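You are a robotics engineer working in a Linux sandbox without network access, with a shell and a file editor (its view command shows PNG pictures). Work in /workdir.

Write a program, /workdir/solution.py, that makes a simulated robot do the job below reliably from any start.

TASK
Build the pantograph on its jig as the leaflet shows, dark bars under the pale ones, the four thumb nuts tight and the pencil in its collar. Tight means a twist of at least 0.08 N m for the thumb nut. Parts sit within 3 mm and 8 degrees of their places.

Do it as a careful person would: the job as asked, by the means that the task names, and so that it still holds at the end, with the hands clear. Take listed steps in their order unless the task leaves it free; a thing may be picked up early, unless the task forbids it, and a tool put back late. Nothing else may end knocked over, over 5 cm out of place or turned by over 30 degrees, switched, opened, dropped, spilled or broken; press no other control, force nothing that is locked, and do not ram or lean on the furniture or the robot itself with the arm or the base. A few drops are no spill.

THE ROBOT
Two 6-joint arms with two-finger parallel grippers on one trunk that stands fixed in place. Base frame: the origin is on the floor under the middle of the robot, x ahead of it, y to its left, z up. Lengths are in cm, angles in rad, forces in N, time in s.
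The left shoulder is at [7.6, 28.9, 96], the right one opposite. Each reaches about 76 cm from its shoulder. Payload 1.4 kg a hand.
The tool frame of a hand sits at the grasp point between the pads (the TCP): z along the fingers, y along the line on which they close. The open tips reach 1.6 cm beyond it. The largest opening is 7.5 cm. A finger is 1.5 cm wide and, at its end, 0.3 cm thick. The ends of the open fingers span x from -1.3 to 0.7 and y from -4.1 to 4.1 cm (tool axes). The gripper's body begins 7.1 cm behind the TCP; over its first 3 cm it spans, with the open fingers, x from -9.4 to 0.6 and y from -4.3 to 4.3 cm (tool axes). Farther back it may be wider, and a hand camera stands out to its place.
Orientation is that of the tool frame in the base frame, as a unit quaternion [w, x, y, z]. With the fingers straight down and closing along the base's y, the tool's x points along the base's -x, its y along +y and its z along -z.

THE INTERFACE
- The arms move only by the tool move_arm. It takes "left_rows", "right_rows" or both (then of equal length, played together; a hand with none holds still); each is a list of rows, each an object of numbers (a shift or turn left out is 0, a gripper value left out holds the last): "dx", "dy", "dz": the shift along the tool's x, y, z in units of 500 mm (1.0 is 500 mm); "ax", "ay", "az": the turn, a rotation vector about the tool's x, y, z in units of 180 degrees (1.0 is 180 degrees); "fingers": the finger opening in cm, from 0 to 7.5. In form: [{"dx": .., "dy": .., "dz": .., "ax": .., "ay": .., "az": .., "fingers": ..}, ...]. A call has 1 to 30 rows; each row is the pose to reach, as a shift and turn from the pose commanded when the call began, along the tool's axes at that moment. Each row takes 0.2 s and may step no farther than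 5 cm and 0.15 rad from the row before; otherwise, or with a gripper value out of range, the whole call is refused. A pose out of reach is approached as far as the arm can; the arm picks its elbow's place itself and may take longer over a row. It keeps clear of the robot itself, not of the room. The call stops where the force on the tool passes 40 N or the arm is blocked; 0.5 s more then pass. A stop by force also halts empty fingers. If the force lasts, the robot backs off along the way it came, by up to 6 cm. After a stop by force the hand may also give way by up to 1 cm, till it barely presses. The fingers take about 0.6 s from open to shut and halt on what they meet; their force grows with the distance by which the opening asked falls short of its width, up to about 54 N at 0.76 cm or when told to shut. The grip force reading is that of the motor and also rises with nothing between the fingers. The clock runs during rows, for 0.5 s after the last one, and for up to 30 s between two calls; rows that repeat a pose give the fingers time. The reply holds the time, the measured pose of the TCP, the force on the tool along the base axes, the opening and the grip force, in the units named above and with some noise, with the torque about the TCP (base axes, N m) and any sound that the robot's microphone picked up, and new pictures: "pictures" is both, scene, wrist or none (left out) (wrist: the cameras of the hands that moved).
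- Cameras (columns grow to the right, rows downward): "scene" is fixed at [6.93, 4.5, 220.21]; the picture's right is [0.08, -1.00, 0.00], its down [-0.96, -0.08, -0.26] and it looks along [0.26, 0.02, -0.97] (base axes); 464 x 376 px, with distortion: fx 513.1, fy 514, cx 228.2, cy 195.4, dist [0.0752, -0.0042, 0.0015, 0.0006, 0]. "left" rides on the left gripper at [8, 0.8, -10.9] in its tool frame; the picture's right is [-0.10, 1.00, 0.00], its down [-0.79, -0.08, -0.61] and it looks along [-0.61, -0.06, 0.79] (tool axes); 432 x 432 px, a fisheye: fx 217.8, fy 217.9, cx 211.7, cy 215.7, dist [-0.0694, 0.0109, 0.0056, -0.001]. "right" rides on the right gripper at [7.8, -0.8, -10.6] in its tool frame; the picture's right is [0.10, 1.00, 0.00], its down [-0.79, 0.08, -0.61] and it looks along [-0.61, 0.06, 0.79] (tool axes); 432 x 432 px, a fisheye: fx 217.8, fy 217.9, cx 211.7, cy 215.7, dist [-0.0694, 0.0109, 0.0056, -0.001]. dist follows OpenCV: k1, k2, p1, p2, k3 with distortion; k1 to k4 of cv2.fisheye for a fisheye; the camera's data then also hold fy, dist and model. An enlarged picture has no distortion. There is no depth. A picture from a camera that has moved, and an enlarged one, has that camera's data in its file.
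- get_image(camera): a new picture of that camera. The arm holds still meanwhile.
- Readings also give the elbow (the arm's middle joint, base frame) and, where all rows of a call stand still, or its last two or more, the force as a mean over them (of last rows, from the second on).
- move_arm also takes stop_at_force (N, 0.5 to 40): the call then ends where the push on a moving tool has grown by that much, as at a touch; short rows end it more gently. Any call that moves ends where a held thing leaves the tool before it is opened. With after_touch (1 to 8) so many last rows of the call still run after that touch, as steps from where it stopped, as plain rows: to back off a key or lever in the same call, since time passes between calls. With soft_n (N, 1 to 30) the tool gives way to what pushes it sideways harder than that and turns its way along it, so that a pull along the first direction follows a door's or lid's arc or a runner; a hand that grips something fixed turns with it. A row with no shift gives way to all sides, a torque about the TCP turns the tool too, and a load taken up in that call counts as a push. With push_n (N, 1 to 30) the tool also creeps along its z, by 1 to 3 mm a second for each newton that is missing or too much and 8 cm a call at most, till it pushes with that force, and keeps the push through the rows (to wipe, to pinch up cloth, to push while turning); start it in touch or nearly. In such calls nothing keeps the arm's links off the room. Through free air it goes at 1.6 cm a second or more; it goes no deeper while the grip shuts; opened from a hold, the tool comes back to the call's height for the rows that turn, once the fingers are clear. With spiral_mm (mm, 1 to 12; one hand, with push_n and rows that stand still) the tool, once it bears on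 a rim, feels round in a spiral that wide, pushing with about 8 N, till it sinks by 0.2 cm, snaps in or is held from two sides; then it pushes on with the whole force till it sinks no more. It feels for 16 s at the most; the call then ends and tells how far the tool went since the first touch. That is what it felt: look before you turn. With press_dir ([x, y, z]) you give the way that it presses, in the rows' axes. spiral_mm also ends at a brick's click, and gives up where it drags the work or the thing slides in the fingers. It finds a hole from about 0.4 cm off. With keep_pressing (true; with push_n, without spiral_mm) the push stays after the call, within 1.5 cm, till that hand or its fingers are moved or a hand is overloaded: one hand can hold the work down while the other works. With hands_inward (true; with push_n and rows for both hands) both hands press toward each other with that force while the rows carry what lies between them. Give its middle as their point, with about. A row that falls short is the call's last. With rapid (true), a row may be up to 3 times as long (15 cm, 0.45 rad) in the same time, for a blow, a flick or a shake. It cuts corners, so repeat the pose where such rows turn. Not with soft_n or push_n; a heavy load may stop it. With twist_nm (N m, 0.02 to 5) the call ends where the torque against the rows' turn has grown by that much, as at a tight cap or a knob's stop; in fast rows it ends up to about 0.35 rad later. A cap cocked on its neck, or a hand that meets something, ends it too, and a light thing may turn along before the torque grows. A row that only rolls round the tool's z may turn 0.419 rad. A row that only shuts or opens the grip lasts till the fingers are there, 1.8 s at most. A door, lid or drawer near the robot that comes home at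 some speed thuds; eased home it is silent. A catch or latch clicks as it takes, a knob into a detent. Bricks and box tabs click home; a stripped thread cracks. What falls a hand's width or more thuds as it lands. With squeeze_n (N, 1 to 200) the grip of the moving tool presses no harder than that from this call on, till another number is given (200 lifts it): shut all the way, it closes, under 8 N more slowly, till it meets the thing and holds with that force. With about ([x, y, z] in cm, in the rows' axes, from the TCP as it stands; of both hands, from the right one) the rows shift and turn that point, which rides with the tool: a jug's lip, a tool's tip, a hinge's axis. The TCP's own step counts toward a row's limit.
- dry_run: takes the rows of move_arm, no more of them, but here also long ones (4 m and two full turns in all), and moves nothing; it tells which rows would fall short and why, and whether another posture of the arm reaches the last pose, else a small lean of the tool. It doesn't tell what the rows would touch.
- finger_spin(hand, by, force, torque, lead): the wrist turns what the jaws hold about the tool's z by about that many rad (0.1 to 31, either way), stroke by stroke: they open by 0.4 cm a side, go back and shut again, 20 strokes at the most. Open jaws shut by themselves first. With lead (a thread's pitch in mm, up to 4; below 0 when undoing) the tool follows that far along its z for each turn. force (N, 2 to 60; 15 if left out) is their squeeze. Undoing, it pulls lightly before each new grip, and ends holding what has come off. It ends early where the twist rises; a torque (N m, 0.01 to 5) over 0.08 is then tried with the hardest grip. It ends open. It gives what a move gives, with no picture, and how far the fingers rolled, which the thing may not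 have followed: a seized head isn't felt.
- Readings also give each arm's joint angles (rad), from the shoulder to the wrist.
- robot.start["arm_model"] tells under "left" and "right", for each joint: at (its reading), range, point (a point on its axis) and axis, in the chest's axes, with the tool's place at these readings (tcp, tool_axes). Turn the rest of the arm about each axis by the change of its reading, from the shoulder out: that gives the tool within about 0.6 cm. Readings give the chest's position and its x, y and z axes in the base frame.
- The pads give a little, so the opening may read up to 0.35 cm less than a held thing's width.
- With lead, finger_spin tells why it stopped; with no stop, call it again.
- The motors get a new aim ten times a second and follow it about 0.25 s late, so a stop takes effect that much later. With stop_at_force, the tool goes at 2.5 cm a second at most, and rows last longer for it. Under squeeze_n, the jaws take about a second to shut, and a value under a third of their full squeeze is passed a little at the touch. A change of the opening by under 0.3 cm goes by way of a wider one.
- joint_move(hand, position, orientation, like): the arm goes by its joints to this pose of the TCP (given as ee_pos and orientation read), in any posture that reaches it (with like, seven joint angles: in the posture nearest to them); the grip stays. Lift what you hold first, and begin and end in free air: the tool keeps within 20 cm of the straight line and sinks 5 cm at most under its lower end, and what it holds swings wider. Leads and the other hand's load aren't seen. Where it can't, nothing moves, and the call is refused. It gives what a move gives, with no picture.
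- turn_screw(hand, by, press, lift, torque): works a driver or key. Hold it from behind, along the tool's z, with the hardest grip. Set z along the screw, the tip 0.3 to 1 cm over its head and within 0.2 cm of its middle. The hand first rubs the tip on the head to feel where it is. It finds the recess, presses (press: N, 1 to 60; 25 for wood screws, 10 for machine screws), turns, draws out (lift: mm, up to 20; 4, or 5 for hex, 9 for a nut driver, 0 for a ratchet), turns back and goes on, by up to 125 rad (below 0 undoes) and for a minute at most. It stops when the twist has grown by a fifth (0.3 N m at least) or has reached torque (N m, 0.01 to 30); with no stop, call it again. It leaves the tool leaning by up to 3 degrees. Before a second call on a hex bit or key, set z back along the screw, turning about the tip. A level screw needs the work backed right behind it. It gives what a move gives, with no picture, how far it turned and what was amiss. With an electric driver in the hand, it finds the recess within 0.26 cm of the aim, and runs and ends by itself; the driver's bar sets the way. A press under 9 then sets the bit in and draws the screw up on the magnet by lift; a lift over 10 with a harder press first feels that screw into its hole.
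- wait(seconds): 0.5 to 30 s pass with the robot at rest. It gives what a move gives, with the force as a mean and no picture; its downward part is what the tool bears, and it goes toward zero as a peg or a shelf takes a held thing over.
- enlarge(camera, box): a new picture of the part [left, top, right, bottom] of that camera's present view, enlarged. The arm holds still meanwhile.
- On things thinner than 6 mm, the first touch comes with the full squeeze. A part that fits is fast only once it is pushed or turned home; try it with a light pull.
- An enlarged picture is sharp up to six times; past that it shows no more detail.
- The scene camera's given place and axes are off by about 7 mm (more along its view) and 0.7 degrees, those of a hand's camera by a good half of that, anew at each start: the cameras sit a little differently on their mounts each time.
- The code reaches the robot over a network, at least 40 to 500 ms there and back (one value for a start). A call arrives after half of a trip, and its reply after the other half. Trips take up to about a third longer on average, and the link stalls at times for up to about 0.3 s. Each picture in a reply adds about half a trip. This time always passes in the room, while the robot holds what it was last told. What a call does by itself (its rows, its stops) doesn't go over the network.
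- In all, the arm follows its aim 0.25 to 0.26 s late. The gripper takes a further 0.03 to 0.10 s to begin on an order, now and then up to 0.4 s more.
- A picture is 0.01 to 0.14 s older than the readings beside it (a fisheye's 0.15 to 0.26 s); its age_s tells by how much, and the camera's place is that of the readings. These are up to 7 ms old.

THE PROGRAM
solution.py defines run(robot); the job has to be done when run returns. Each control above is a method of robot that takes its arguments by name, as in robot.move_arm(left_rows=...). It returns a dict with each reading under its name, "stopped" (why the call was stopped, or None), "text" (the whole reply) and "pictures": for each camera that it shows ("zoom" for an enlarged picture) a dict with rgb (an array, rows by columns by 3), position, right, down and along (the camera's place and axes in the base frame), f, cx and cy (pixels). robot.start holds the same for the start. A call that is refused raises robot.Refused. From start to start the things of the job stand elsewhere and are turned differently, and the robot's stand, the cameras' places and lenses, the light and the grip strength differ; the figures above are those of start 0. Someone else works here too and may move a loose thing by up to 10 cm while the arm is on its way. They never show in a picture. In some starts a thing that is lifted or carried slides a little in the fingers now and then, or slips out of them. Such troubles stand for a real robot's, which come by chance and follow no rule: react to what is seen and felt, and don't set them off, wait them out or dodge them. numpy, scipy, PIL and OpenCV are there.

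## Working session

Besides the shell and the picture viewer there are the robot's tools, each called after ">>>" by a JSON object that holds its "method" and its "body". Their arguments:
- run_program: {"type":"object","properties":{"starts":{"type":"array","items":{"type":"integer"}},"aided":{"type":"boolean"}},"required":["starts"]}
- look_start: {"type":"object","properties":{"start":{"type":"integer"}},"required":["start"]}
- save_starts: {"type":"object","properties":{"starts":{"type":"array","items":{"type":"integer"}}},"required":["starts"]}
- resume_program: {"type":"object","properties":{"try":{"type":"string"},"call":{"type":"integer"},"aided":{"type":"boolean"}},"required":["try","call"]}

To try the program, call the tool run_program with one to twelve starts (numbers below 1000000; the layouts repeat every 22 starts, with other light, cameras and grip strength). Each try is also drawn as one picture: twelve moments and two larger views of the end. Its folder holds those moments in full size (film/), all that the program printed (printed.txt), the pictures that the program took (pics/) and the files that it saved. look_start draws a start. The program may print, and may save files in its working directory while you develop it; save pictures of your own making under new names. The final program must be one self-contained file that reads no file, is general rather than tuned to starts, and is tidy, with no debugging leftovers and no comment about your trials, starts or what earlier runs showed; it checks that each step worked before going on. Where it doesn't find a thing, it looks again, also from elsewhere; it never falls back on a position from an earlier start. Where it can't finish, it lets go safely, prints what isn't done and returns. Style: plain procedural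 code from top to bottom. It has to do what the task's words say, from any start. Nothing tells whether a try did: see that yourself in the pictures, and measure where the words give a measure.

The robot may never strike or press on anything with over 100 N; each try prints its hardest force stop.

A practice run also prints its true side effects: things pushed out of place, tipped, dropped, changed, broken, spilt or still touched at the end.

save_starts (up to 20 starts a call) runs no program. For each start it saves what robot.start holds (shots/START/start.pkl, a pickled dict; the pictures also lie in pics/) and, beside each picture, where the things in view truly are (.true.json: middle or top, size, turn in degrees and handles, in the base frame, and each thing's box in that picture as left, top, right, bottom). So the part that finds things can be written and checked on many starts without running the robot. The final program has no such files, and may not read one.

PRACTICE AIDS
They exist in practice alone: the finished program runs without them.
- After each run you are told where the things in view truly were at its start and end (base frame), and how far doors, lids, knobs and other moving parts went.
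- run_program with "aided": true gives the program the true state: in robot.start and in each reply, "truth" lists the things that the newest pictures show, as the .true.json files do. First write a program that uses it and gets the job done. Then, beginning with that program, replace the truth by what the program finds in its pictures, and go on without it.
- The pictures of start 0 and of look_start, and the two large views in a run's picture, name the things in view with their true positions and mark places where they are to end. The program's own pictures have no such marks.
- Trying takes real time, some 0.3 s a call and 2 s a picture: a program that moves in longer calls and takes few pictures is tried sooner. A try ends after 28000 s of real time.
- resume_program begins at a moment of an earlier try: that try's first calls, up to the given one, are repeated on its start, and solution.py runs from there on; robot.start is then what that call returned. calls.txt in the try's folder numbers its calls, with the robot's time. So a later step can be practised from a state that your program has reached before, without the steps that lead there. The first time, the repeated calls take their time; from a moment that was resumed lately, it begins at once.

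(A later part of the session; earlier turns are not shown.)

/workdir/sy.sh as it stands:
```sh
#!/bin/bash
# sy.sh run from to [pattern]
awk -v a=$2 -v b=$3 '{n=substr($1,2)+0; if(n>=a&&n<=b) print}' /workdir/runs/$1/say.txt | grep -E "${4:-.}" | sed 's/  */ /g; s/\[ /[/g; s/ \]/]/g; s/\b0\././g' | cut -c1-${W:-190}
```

```bash
cd /workdir; for r in runs/012_*; do echo $r $(tail -1 $r/say.txt); done; W=200 ./sy.sh 012_start22 0 200
```

```text
runs/012_start22 [163 207s] wall 513.8605227470398 cpu 49.241616234
runs/012_start23 [128 236s] wall 513.619729757309 cpu 57.095085214
runs/012_start24 [94 211s] wall 439.34839510917664 cpu 54.205068258
runs/012_start27 [67 143s] wall 306.1256527900696 cpu 19.804486689
runs/012_start29 [130 186s] wall 437.38771772384644 cpu 44.447279201
runs/012_start31 [51 93s] wall 249.8276243209839 cpu 28.810315172
runs/012_start33 [105 168s] wall 417.0202000141144 cpu 28.620768409
runs/012_start35 [62 85s] wall 238.74044752120972 cpu 16.726340529
runs/012_start37 [95 181s] wall 379.54038190841675 cpu 39.153135118
runs/012_start39 [88 136s] wall 342.51885199546814 cpu 27.697004939
runs/012_start40 [107 191s] wall 447.3486831188202 cpu 33.107088908
runs/012_start41 [82 125s] wall 304.3199825286865 cpu 23.042480496
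[5 11s] obs l jig met [.57] d [1.03 .44 -1.15] [-3.2 2.3 2.9] chi 1.5 at [47.06 -3.7 74.]
[5 11s] ident l jig | jig True [44.8 -.5 76.] [.57 .33] [47.1 -3.7 74.] [-94. .] ([45.7, -3.0], [74.0, 78.9], -90.0, 0)
[7 15s] obs l left met [.9] d [-.08 -.05 .55] [.5 -.1 .] chi 1.6 at [35.84 5.23 92.8]
[8 15s] obs l jig met [.59 .6 .59] d [1.03 -.6 .03] [-.6 -.6 -.] chi 2.9 at [47.44 -3.21 74.]
[10 20s] obs l left met [.79] d [-.08 -.01 .18] [.3 -. .1] chi 2.4 at [40.22 1.16 89.75]
[11 20s] obs l jig met [.68 .68 .68] d [.05 .11 .19] [.1 -.1 -.2] chi 1.2 at [47.43 -3.58 74.]
[13 26s] obs l left met [.78] d [-.02 . .02] [.2 -.1 -.1] chi .6 at [37.89 4.39 88.57]
[14 26s] obs l jig met [.58 .58 .58] d [-.05 -. -.04] [-.1 .1 .] chi .4 at [47.43 -3.64 74.]
[18 38s] obs r right met [.88] d [.7 -.06 -.33] [-.3 -.4 -.3] chi 2.0 at [35.22 -11.38 93.73]
[19 38s] obs r jig met [.59 .59 .59] d [-.58 -2.16 -.37] [-2. 1.4 -3.5] chi 2.4 at [46.72 -3.85 74.]
[21 43s] obs r right met [.84] d [-.02 . .08] [-.1 -.3 -.2] chi 1.7 at [40.73 -8.28 89.63]
[22 43s] obs r jig met [.56 .56 .56] d [.13 .1 -.03] [.2 .2 -.4] chi 1.7 at [46.57 -3.92 74.]
[24 49s] obs r right met [.79] d [. -. -.] [-.2 -.2 -.2] chi .7 at [36.76 -9.92 88.32]
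[25 49s] obs r jig met [.65 .66 .65] d [.14 -.28 -.04] [-.2 -.2 .6] chi 2.8 at [46.45 -3.92 74.]
[27 55s] obs r jig met [.5 .5 .5] d [.02 .11 -.01] [.2 .1 -.2] chi 1.3 at [46.4 -3.95 74.]
[28 55s] ident r long dark bar | long dark bar False [40. 28.8 75.6] [.41] ([39.1, 29.3], [75.4, 76.0], 9.0, 0)
[29 55s] obs r short dark bar met [.63] d [.32 -.22 .33] [-.1 -.8 .8] chi 1.1 at [38.61 38.81 75.33]
[29 55s] ident r short dark bar | short dark bar True [38.2 39. 75.6] [.63] [38.6 38.8 75.3] [7. 1.] ([37.5, 39.2], [75.4, 76.0], 9.0, 0)
[30 55s] ident r short pale bar | short pale bar False [79. -18.2 75.6] [.25] ([40.0, 24.4], [75.4, 76.0], 9.0, 0)
[31 55s] ident r short pale bar | short pale bar False [71.8 4.8 75.6] [.31] ([40.0, 24.4], [75.4, 76.0], 9.0, 0)
[32 55s] ident r short pale bar | short pale bar False [73. -22.8 75.6] [.25] ([40.0, 24.4], [75.4, 76.0], 9.0, 0)
[33 55s] obs r pencil met [.81] d [1.5 .07 -.12] [.4 .3 5.7] chi 2.2 at [60.2 -27.68 74.]
[33 55s] ident r pencil | pencil in block True [61.8 -28.2 80.5] [.81] [60.2 -27.7 74.] [163. .] ([59.7, -26.3], [74.5, 83.0], 117.0, 1)
[34 55s] obs r post 0 met [.75] d [-.15 .22 -.14] [. . 6.1] chi .9 at [61.49 -37.4 74.]
[34 55s] ident r post 0 | post True [61.5 -37.2 75.1] [.75 .75 .73] [61.5 -37.4 74.] [-180. .] ([61.1, -36.0], [74.0, 78.5], .0, 0)
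[35 55s] obs r post 1 met [.75] d [.24 -.14 -.06] [.1 .1 -11.8] chi 1.4 at [62.46 -18.1 74.]
[35 55s] ident r post 1 | post True [62.2 -18. 75.1] [.75 .74 .66] [62.5 -18.1 74.] [-12. .] ([61.8, -16.8], [74.0, 78.5], 169.0, 0)
[36 55s] ident r post 2 | post False [34. 26.5 75.1] [.19 .19 .17] ([27.4, -21.7], [74.0, 78.5], -33.0, 0)
[37 55s] ident r post 2 | post False [41.5 27.5 75.1] [.21 .18 .18] ([61.8, -16.8], [74.0, 78.5], 169.0, 0)
[38 55s] ident r post 2 | post False [47.2 28.5 75.1] [.2 .18 .16] ([61.8, -16.8], [74.0, 78.5], 169.0, 0)
[39 55s] ident r post 2 | post False [39. 27.2 75.1] [.25 .23 .18] ([61.8, -16.8], [74.0, 78.5], 169.0, 0)
[40 55s] obs r nut 0 met [.69] d [-.16 .08 .23] [.1 . -.2] chi 1.0 at [49.21 -30.18 74.]
[40 55s] ident r nut 0 | nut True [49.2 -30. 75.] [.69 .69 .63] [49.2 -30.2 74.] [45. .] ([48.8, -29.0], [74.0, 75.4], -79.0, 0)
[41 55s] ident r nut 1 | nut False [51.5 38. 75.] [.49 .49 .48] ([30.0, -2.9], [74.0, 75.4], -134.0, 0)
[43 67s] obs r jig met [.56 .56 .56] d [.08 -.11 -.16] [-.4 -.1 .1] chi 1.5 at [46.37 -4.06 74.]
[44 67s] ident r long pale bar | long pale bar False [74.2 -20. 75.6] [.15 .14] ([38.3, 34.2], [75.4, 77.4], 9.0, 0)
[45 67s] ident r long pale bar | long pale bar False [71.8 -20.5 75.6] [.12 .12] ([38.3, 34.2], [75.4, 77.4], 9.0, 0)
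[46 67s] ident r long pale bar | long pale bar False [76.8 -19.5 75.6] [.14 .13] ([38.3, 34.2], [75.4, 77.4], 9.0, 0)
[47 67s] ident r short pale bar | short pale bar False [74. -20. 75.6] [.21] ([40.0, 24.4], [75.4, 76.0], 9.0, 0)
[48 67s] ident r short pale bar | short pale bar False [71.2 -20.8 75.6] [.17] ([40.0, 24.4], [75.4, 76.0], 9.0, 0)
[49 67s] ident r short pale bar | short pale bar False [76.5 -19.5 75.6] [.2] ([40.0, 24.4], [75.4, 76.0], 9.0, 0)
[50 67s] obs r post 2 met [.51] d [.06 .15 .18] [-.2 .4 15.1] chi 1.9 at [42.5 -27.83 74.]
[50 67s] ident r post 2 | post True [42.5 -28. 75.1] [.51 .51 .26] [42.5 -27.8 74.] [51. .] ([42.0, -26.7], [74.0, 78.5], -129.0, 0)
[51 67s] ident r post 3 | post False [28.2 -23.2 75.1] [.19 .18 .14] ([27.4, -21.7], [74.0, 78.5], -33.0, 0)
[52 67s] ident r post 3 | post False [45.8 -78. 75.1] [.15 .09 .08] ([61.1, -36.0], [74.0, 78.5], .0, 0)
[55 80s] obs l jig met [.54 .55 .55] d [-.13 .22 -.31] [-.2 .2 -.] chi 1.9 at [46.37 -4. 74.]
[56 80s] ident l long dark bar | long dark bar False [40.8 28.5 75.6] [.45] ([39.1, 29.3], [75.4, 76.0], 9.0, 0)
[57 80s] ident l long dark bar | long dark bar False [43.2 28.8 75.6] [.26] ([39.1, 29.3], [75.4, 76.0], 9.0, 0)
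[58 80s] ident l long dark bar | long dark bar False [38.2 28. 75.6] [.3] ([39.1, 29.3], [75.4, 76.0], 9.0, 0)
[59 80s] ident l long pale bar | long pale bar False [40.8 33.5 75.6] [.31 .3] ([38.3, 34.2], [75.4, 77.4], 9.0, 0)
[60 80s] ident l long pale bar | long pale bar False [38.2 33. 75.6] [.34 .34] ([38.3, 34.2], [75.4, 77.4], 9.0, 0)
[61 80s] ident l long pale bar | long pale bar False [43.2 33.8 75.6] [.26 .25] ([38.3, 34.2], [75.4, 77.4], 9.0, 0)
[62 80s] ident l short pale bar | short pale bar False [41.2 23.5 75.6] [.42] ([40.0, 24.4], [75.4, 76.0], 9.0, 0)
[63 80s] ident l short pale bar | short pale bar False [34.5 32.5 75.6] [.33] ([40.0, 24.4], [75.4, 76.0], 9.0, 0)
[64 80s] ident l short pale bar | short pale bar False [46. 34.2 75.6] [.28] ([40.0, 24.4], [75.4, 76.0], 9.0, 0)
[65 80s] ident l post 3 | post False [68.5 70. 75.1] [.46 .43 .32] ([61.8, -16.8], [74.0, 78.5], 169.0, 0)
[66 80s] ident l post 3 | post False [55.5 67.8 75.1] [.22 .19 .19] ([61.8, -16.8], [74.0, 78.5], 169.0, 0)
[67 80s] ident l post 3 | post False [59.5 67.8 75.1] [.2 .18 .15] ([61.8, -16.8], [74.0, 78.5], 169.0, 0)
[68 80s] ident l post 3 | post False [25. 16.2 75.1] [.11 .1 .08] ([27.4, -21.7], [74.0, 78.5], -33.0, 0)
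[69 80s] ident l post 3 | post False [48.8 58.2 75.1] [.36 .25 .25] ([61.8, -16.8], [74.0, 78.5], 169.0, 0)
[70 80s] ident l post 3 | post False [25.2 20.5 75.1] [.21 .18 .17] ([27.4, -21.7], [74.0, 78.5], -33.0, 0)
[71 80s] obs l nut 1 met [.75] d [-.34 -.15 -.01] [.1 -.1 .1] chi .9 at [30.61 -9.09 74.]
[71 80s] ident l nut 1 | nut True [30.8 -8.8 75.] [.75 .75 .75] [30.6 -9.1 74.] [45. .] ([30.1, -8.2], [74.0, 75.4], 99.0, 0)
[72 80s] obs l nut 2 met [.76] d [-.33 -.09 -.04] [. -.1 .1] chi .9 at [30.58 -3.76 74.]
[72 80s] ident l nut 2 | nut True [30.8 -3.5 75.] [.76 .71 .68] [30.6 -3.8 74.] [45. .] ([30.0, -2.9], [74.0, 75.4], -134.0, 0)
[73 80s] ident l nut 3 | nut False [51.8 35.5 75.] [.48 .47 .46] ([30.0, -2.9], [74.0, 75.4], -134.0, 0)
[74 80s] ident l nut 3 | nut False [51.8 68.2 75.] [.23 .19 .19] ([30.0, -2.9], [74.0, 75.4], -134.0, 0)
[75 80s] ident l nut 3 | nut False [66.5 70.5 75.] [.45 .41 .41] ([30.0, -2.9], [74.0, 75.4], -134.0, 0)
[76 80s] ident l nut 3 | nut False [48.8 65. 75.] [.27 .26 .24] ([30.0, -2.9], [74.0, 75.4], -134.0, 0)
[79 101s] obs r jig met [.59 .59 .59] d [.01 -.08 -.11] [-.1 -.1 -.] chi .6 at [46.36 -4. 74.]
[80 101s] ident r long pale bar | long pale bar False [45.8 -21.8 75.6] [.37 .18] ([38.3, 34.2], [75.4, 77.4], 9.0, 0)
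[81 101s] ident r short pale bar | short pale bar False [71.8 4. 75.6] [.36] ([40.0, 24.4], [75.4, 76.0], 9.0, 0)
[82 101s] ident r short pale bar | short pale bar False [70.5 1. 75.6] [.25] ([40.0, 24.4], [75.4, 76.0], 9.0, 0)
[83 101s] ident r short pale bar | short pale bar False [38.8 33. 75.6] [.1] ([40.0, 24.4], [75.4, 76.0], 9.0, 0)
[84 101s] ident r post 3 | post False [27.8 -22.8 75.1] [.45 .44 .21] ([27.4, -21.7], [74.0, 78.5], -33.0, 0)
[85 101s] ident r post 3 | post False [39.2 27.5 75.1] [.28 .27 .27] ([61.8, -16.8], [74.0, 78.5], 169.0, 0)
[86 101s] ident r post 3 | post False [29.5 30.8 75.1] [.37 .37 .35] ([27.4, -21.7], [74.0, 78.5], -33.0, 0)
[87 101s] ident r post 3 | post False [33. 31. 75.1] [.37 .34 .34] ([27.4, -21.7], [74.0, 78.5], -33.0, 0)
[88 101s] ident r post 3 | post False [39.5 -43.8 75.1] [.21 .17 .11] ([42.0, -26.7], [74.0, 78.5], -129.0, 0)
[89 101s] ident r post 3 | post False [24.8 36.8 75.1] [.2 .18 .18] ([27.4, -21.7], [74.0, 78.5], -33.0, 0)
[90 101s] obs r nut 3 met [.67] d [.02 -.13 .15] [-.2 -.1 .9] chi .9 at [33.91 -26.34 74.]
[90 101s] ident r nut 3 | nut True [33.8 -26.2 75.] [.67 .64 .57] [33.9 -26.3 74.] [46. .] ([33.5, -25.5], [74.0, 75.4], -172.0, 0)
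[93 119s] obs l jig met [.53 .53 .53] d [-.05 -.01 .23] [.2 -.1 -.] chi 1.1 at [46.39 -4. 74.]
[94 119s] ident l long dark bar | long dark bar False [43. 28.8 75.6] [.28] ([39.1, 29.3], [75.4, 76.0], 9.0, 0)
[95 119s] ident l long dark bar | long dark bar False [38. 28.2 75.6] [.27] ([39.1, 29.3], [75.4, 76.0], 9.0, 0)
[96 119s] ident l long pale bar | long pale bar False [41.2 33.8 75.6] [.41 .34] ([38.3, 34.2], [75.4, 77.4], 9.0, 0)
[97 119s] ident l long pale bar | long pale bar False [38.5 33.2 75.6] [.4 .34] ([38.3, 34.2], [75.4, 77.4], 9.0, 0)
[98 119s] ident l long pale bar | long pale bar False [43.8 34. 75.6] [.24 .19] ([38.3, 34.2], [75.4, 77.4], 9.0, 0)
[99 119s] ident l short pale bar | short pale bar False [41.2 23.5 75.6] [.28] ([40.0, 24.4], [75.4, 76.0], 9.0, 0)
[100 119s] ident l short pale bar | short pale bar False [47. 34.5 75.6] [.26] ([40.0, 24.4], [75.4, 76.0], 9.0, 0)
[101 119s] ident l short pale bar | short pale bar False [34.8 33.2 75.6] [.23] ([40.0, 24.4], [75.4, 76.0], 9.0, 0)
[102 119s] ident l post 3 | post False [24.5 27.2 75.1] [.21 .2 .18] ([27.4, -21.7], [74.0, 78.5], -33.0, 0)
[105 134s] obs r jig met [.58 .58 .58] d [-.23 -.1 .12] [-. .2 .1] chi 1.5 at [46.43 -4. 74.]
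[106 134s] ident r long pale bar | long pale bar False [70.8 4.5 75.6] [.17 .15] ([38.3, 34.2], [75.4, 77.4], 9.0, 0)
[107 134s] ident r long pale bar | long pale bar False [71.8 6.8 75.6] [.19 .18] ([38.3, 34.2], [75.4, 77.4], 9.0, 0)
[108 134s] ident r long pale bar | long pale bar False [74.5 12.2 75.6] [.16 .15] ([38.3, 34.2], [75.4, 77.4], 9.0, 0)
[109 134s] ident r short pale bar | short pale bar False [72.5 8.2 75.6] [.12] ([40.0, 24.4], [75.4, 76.0], 9.0, 0)
[110 134s] ident r short pale bar | short pale bar False [71.5 6. 75.6] [.37] ([40.0, 24.4], [75.4, 76.0], 9.0, 0)
[111 134s] ident r short pale bar | short pale bar False [73.8 10.5 75.6] [.14] ([40.0, 24.4], [75.4, 76.0], 9.0, 0)
[112 134s] ident r post 3 | post False [42.2 22.2 75.1] [.25 .22 .22] ([61.8, -16.8], [74.0, 78.5], 169.0, 0)
[113 134s] ident r post 3 | post False [52.2 -43.2 75.1] [.15 .14 .12] ([61.1, -36.0], [74.0, 78.5], .0, 0)
[114 134s] ident r post 3 | post False [46.8 28.8 75.1] [.38 .34 .25] ([61.8, -16.8], [74.0, 78.5], 169.0, 0)
[115 134s] ident r post 3 | post False [49.2 28.8 75.1] [.3 .28 .26] ([61.8, -16.8], [74.0, 78.5], 169.0, 0)
[115 134s] ident r post 3 | post False [42. 28. 75.1] [. . .] ([61.8, -16.8], [74.0, 78.5], 169.0, 0)
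[116 134s] ident r post 3 | post False [55.5 -43.2 75.1] [.18 .16 .12] ([61.1, -36.0], [74.0, 78.5], .0, 0)
[120 152s] obs l jig met [.55 .55 .55] d [.23 -. -.02] [-. -.2 -.1] chi 1.6 at [46.45 -4.01 74.]
[121 152s] ident l long pale bar | long pale bar False [71.5 -22.2 75.6] [.05 .05] ([38.3, 34.2], [75.4, 77.4], 9.0, 0)
[122 152s] ident l long pale bar | long pale bar False [70.5 -19.8 75.6] [.05 .05] ([38.3, 34.2], [75.4, 77.4], 9.0, 0)
[123 152s] ident l long pale bar | long pale bar False [72.5 -24.5 75.6] [.05 .04] ([38.3, 34.2], [75.4, 77.4], 9.0, 0)
[124 152s] ident l short pale bar | short pale bar False [69.5 -17.5 75.6] [.1] ([40.0, 24.4], [75.4, 76.0], 9.0, 0)
[125 152s] ident l short pale bar | short pale bar False [71. -25.5 75.6] [.14] ([40.0, 24.4], [75.4, 76.0], 9.0, 0)
[126 152s] ident l short pale bar | short pale bar False [72.8 -27.2 75.6] [.17] ([40.0, 24.4], [75.4, 76.0], 9.0, 0)
[127 152s] ident l post 3 | post False [38.2 -42.8 75.1] [.27 .26 .21] ([42.0, -26.7], [74.0, 78.5], -129.0, 0)
[128 152s] ident l post 3 | post False [53.2 -42.8 75.1] [.27 .2 .19] ([61.1, -36.0], [74.0, 78.5], .0, 0)
[131 164s] obs r jig met [.59 .59 .59] d [.09 -.19 -.05] [-.2 -. .1] chi 1.0 at [46.42 -4.03 74.]
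[132 164s] ident r short pale bar | short pale bar False [71.5 -20.2 75.6] [.16] ([40.0, 24.4], [75.4, 76.0], 9.0, 0)
[133 164s] ident r short pale bar | short pale bar False [74.8 -13.8 75.6] [.04] ([40.0, 24.4], [75.4, 76.0], 9.0, 0)
[134 164s] ident r short pale bar | short pale bar False [41. -21.5 75.6] [.2] ([40.0, 24.4], [75.4, 76.0], 9.0, 0)
[135 164s] ident r post 3 | post False [20. -30.2 75.1] [.16 .11 .11] ([27.4, -21.7], [74.0, 78.5], -33.0, 0)
[136 164s] ident r post 3 | post False [24. -22.5 75.1] [.13 .13 .1] ([27.4, -21.7], [74.0, 78.5], -33.0, 0)
[137 164s] ident r post 3 | post False [23.8 -37.5 75.1] [.13 .13 .09] ([27.4, -21.7], [74.0, 78.5], -33.0, 0)
[139 173s] obs r jig met [.76 .75 .75] d [.03 .1 .14] [.2 . -.] chi .9 at [46.43 -4.04 74.]
[140 173s] obs r long pale bar met [.6] d [.09 .03 .19] [. -. 1.1] chi .5 at [56.97 -10.17 75.19]
[140 173s] ident r long pale bar | long pale bar True [57. -10.2 75.6] [.6 .19] [57. -10.2 75.2] [89. .] ([38.3, 34.2], [75.4, 77.4], 9.0, 0)
[141 173s] ident r short pale bar | short pale bar False [76.5 -12.5 75.6] [.22] ([40.0, 24.4], [75.4, 76.0], 9.0, 0)
[142 173s] ident r post 3 | post False [68. -28.5 75.1] [.1 .08 .08] ([61.1, -36.0], [74.0, 78.5], .0, 0)
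[145 184s] obs l jig met [.59 .6 .6] d [-.35 -.09 -.5] [-.4 .2 .1] chi 2.8 at [46.43 -4.01 74.]
[146 184s] ident l post 3 | post False [58.8 66.5 75.1] [.2 .14 .14] ([61.8, -16.8], [74.0, 78.5], 169.0, 0)
[147 184s] ident l post 3 | post False [33.2 35. 75.1] [.15 .13 .13] ([27.4, -21.7], [74.0, 78.5], -33.0, 0)
[148 184s] ident l post 3 | post False [49.8 48.2 75.1] [.31 .23 .22] ([61.8, -16.8], [74.0, 78.5], 169.0, 0)
[149 184s] ident l post 3 | post False [34.2 29.8 75.1] [.16 .16 .13] ([27.4, -21.7], [74.0, 78.5], -33.0, 0)
[150 184s] ident l post 3 | post False [24.5 15. 75.1] [.16 .15 .11] ([27.4, -21.7], [74.0, 78.5], -33.0, 0)
[151 184s] ident l post 3 | post False [69.5 55.8 75.1] [.22 .22 .2] ([61.8, -16.8], [74.0, 78.5], 169.0, 0)
[153 194s] obs l jig met [.79 .79 .78] d [-. .08 .07] [.2 . -.1] chi .6 at [46.43 -4. 74.]
[154 194s] ident l long dark bar | long dark bar False [46.8 29.2 75.6] [.21] ([39.1, 29.3], [75.4, 76.0], 9.0, 0)
[155 194s] ident l long dark bar | long dark bar False [50.2 29.8 75.6] [.18] ([39.1, 29.3], [75.4, 76.0], 9.0, 0)
[156 194s] ident l short pale bar | short pale bar False [43.8 34. 75.6] [.17] ([40.0, 24.4], [75.4, 76.0], 9.0, 0)
[157 194s] ident l short pale bar | short pale bar False [48.8 34.5 75.6] [.14] ([40.0, 24.4], [75.4, 76.0], 9.0, 0)
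[158 194s] ident l post 3 | post False [66.5 68.5 75.1] [.24 .23 .23] ([61.8, -16.8], [74.0, 78.5], 169.0, 0)
[159 194s] ident l post 3 | post False [52. 65.5 75.1] [.22 .2 .19] ([61.8, -16.8], [74.0, 78.5], 169.0, 0)
[160 194s] ident l post 3 | post False [48. 52.5 75.1] [.3 .29 .28] ([61.8, -16.8], [74.0, 78.5], 169.0, 0)
[161 194s] ident l post 3 | post False [63. 65.2 75.1] [.2 .1 .08] ([61.8, -16.8], [74.0, 78.5], 169.0, 0)
[162 194s] ident l post 3 | post False [49.5 48. 75.1] [.25 .24 .22] ([61.8, -16.8], [74.0, 78.5], 169.0, 0)
[162 194s] PLAN ('post 0', 'right', 3) 1.5 None .1
[162 194s] PLAN ('post 1', 'right', 4) 2.5 None .1
[162 194s] PLAN ('post 2', 'right', 3) 1.8 None .1
[162 194s] PLAN ('long pale bar', 'left', 0) inf None .2
[162 194s] PLAN ('nut 0', 'right', 3) 1.3 None .4
[162 194s] PLAN ('nut 1', 'right', 3) 1.3 None .4
[162 194s] PLAN ('nut 2', 'right', 3) 1.3 None .4
[162 194s] PLAN ('nut 3', 'right', 3) 1.3 None .4
[162 194s] PLAN ('pencil', 'right', 3) 1.3 None .3
[163 207s] wall 513.8605227470398 cpu 49.241616234
```

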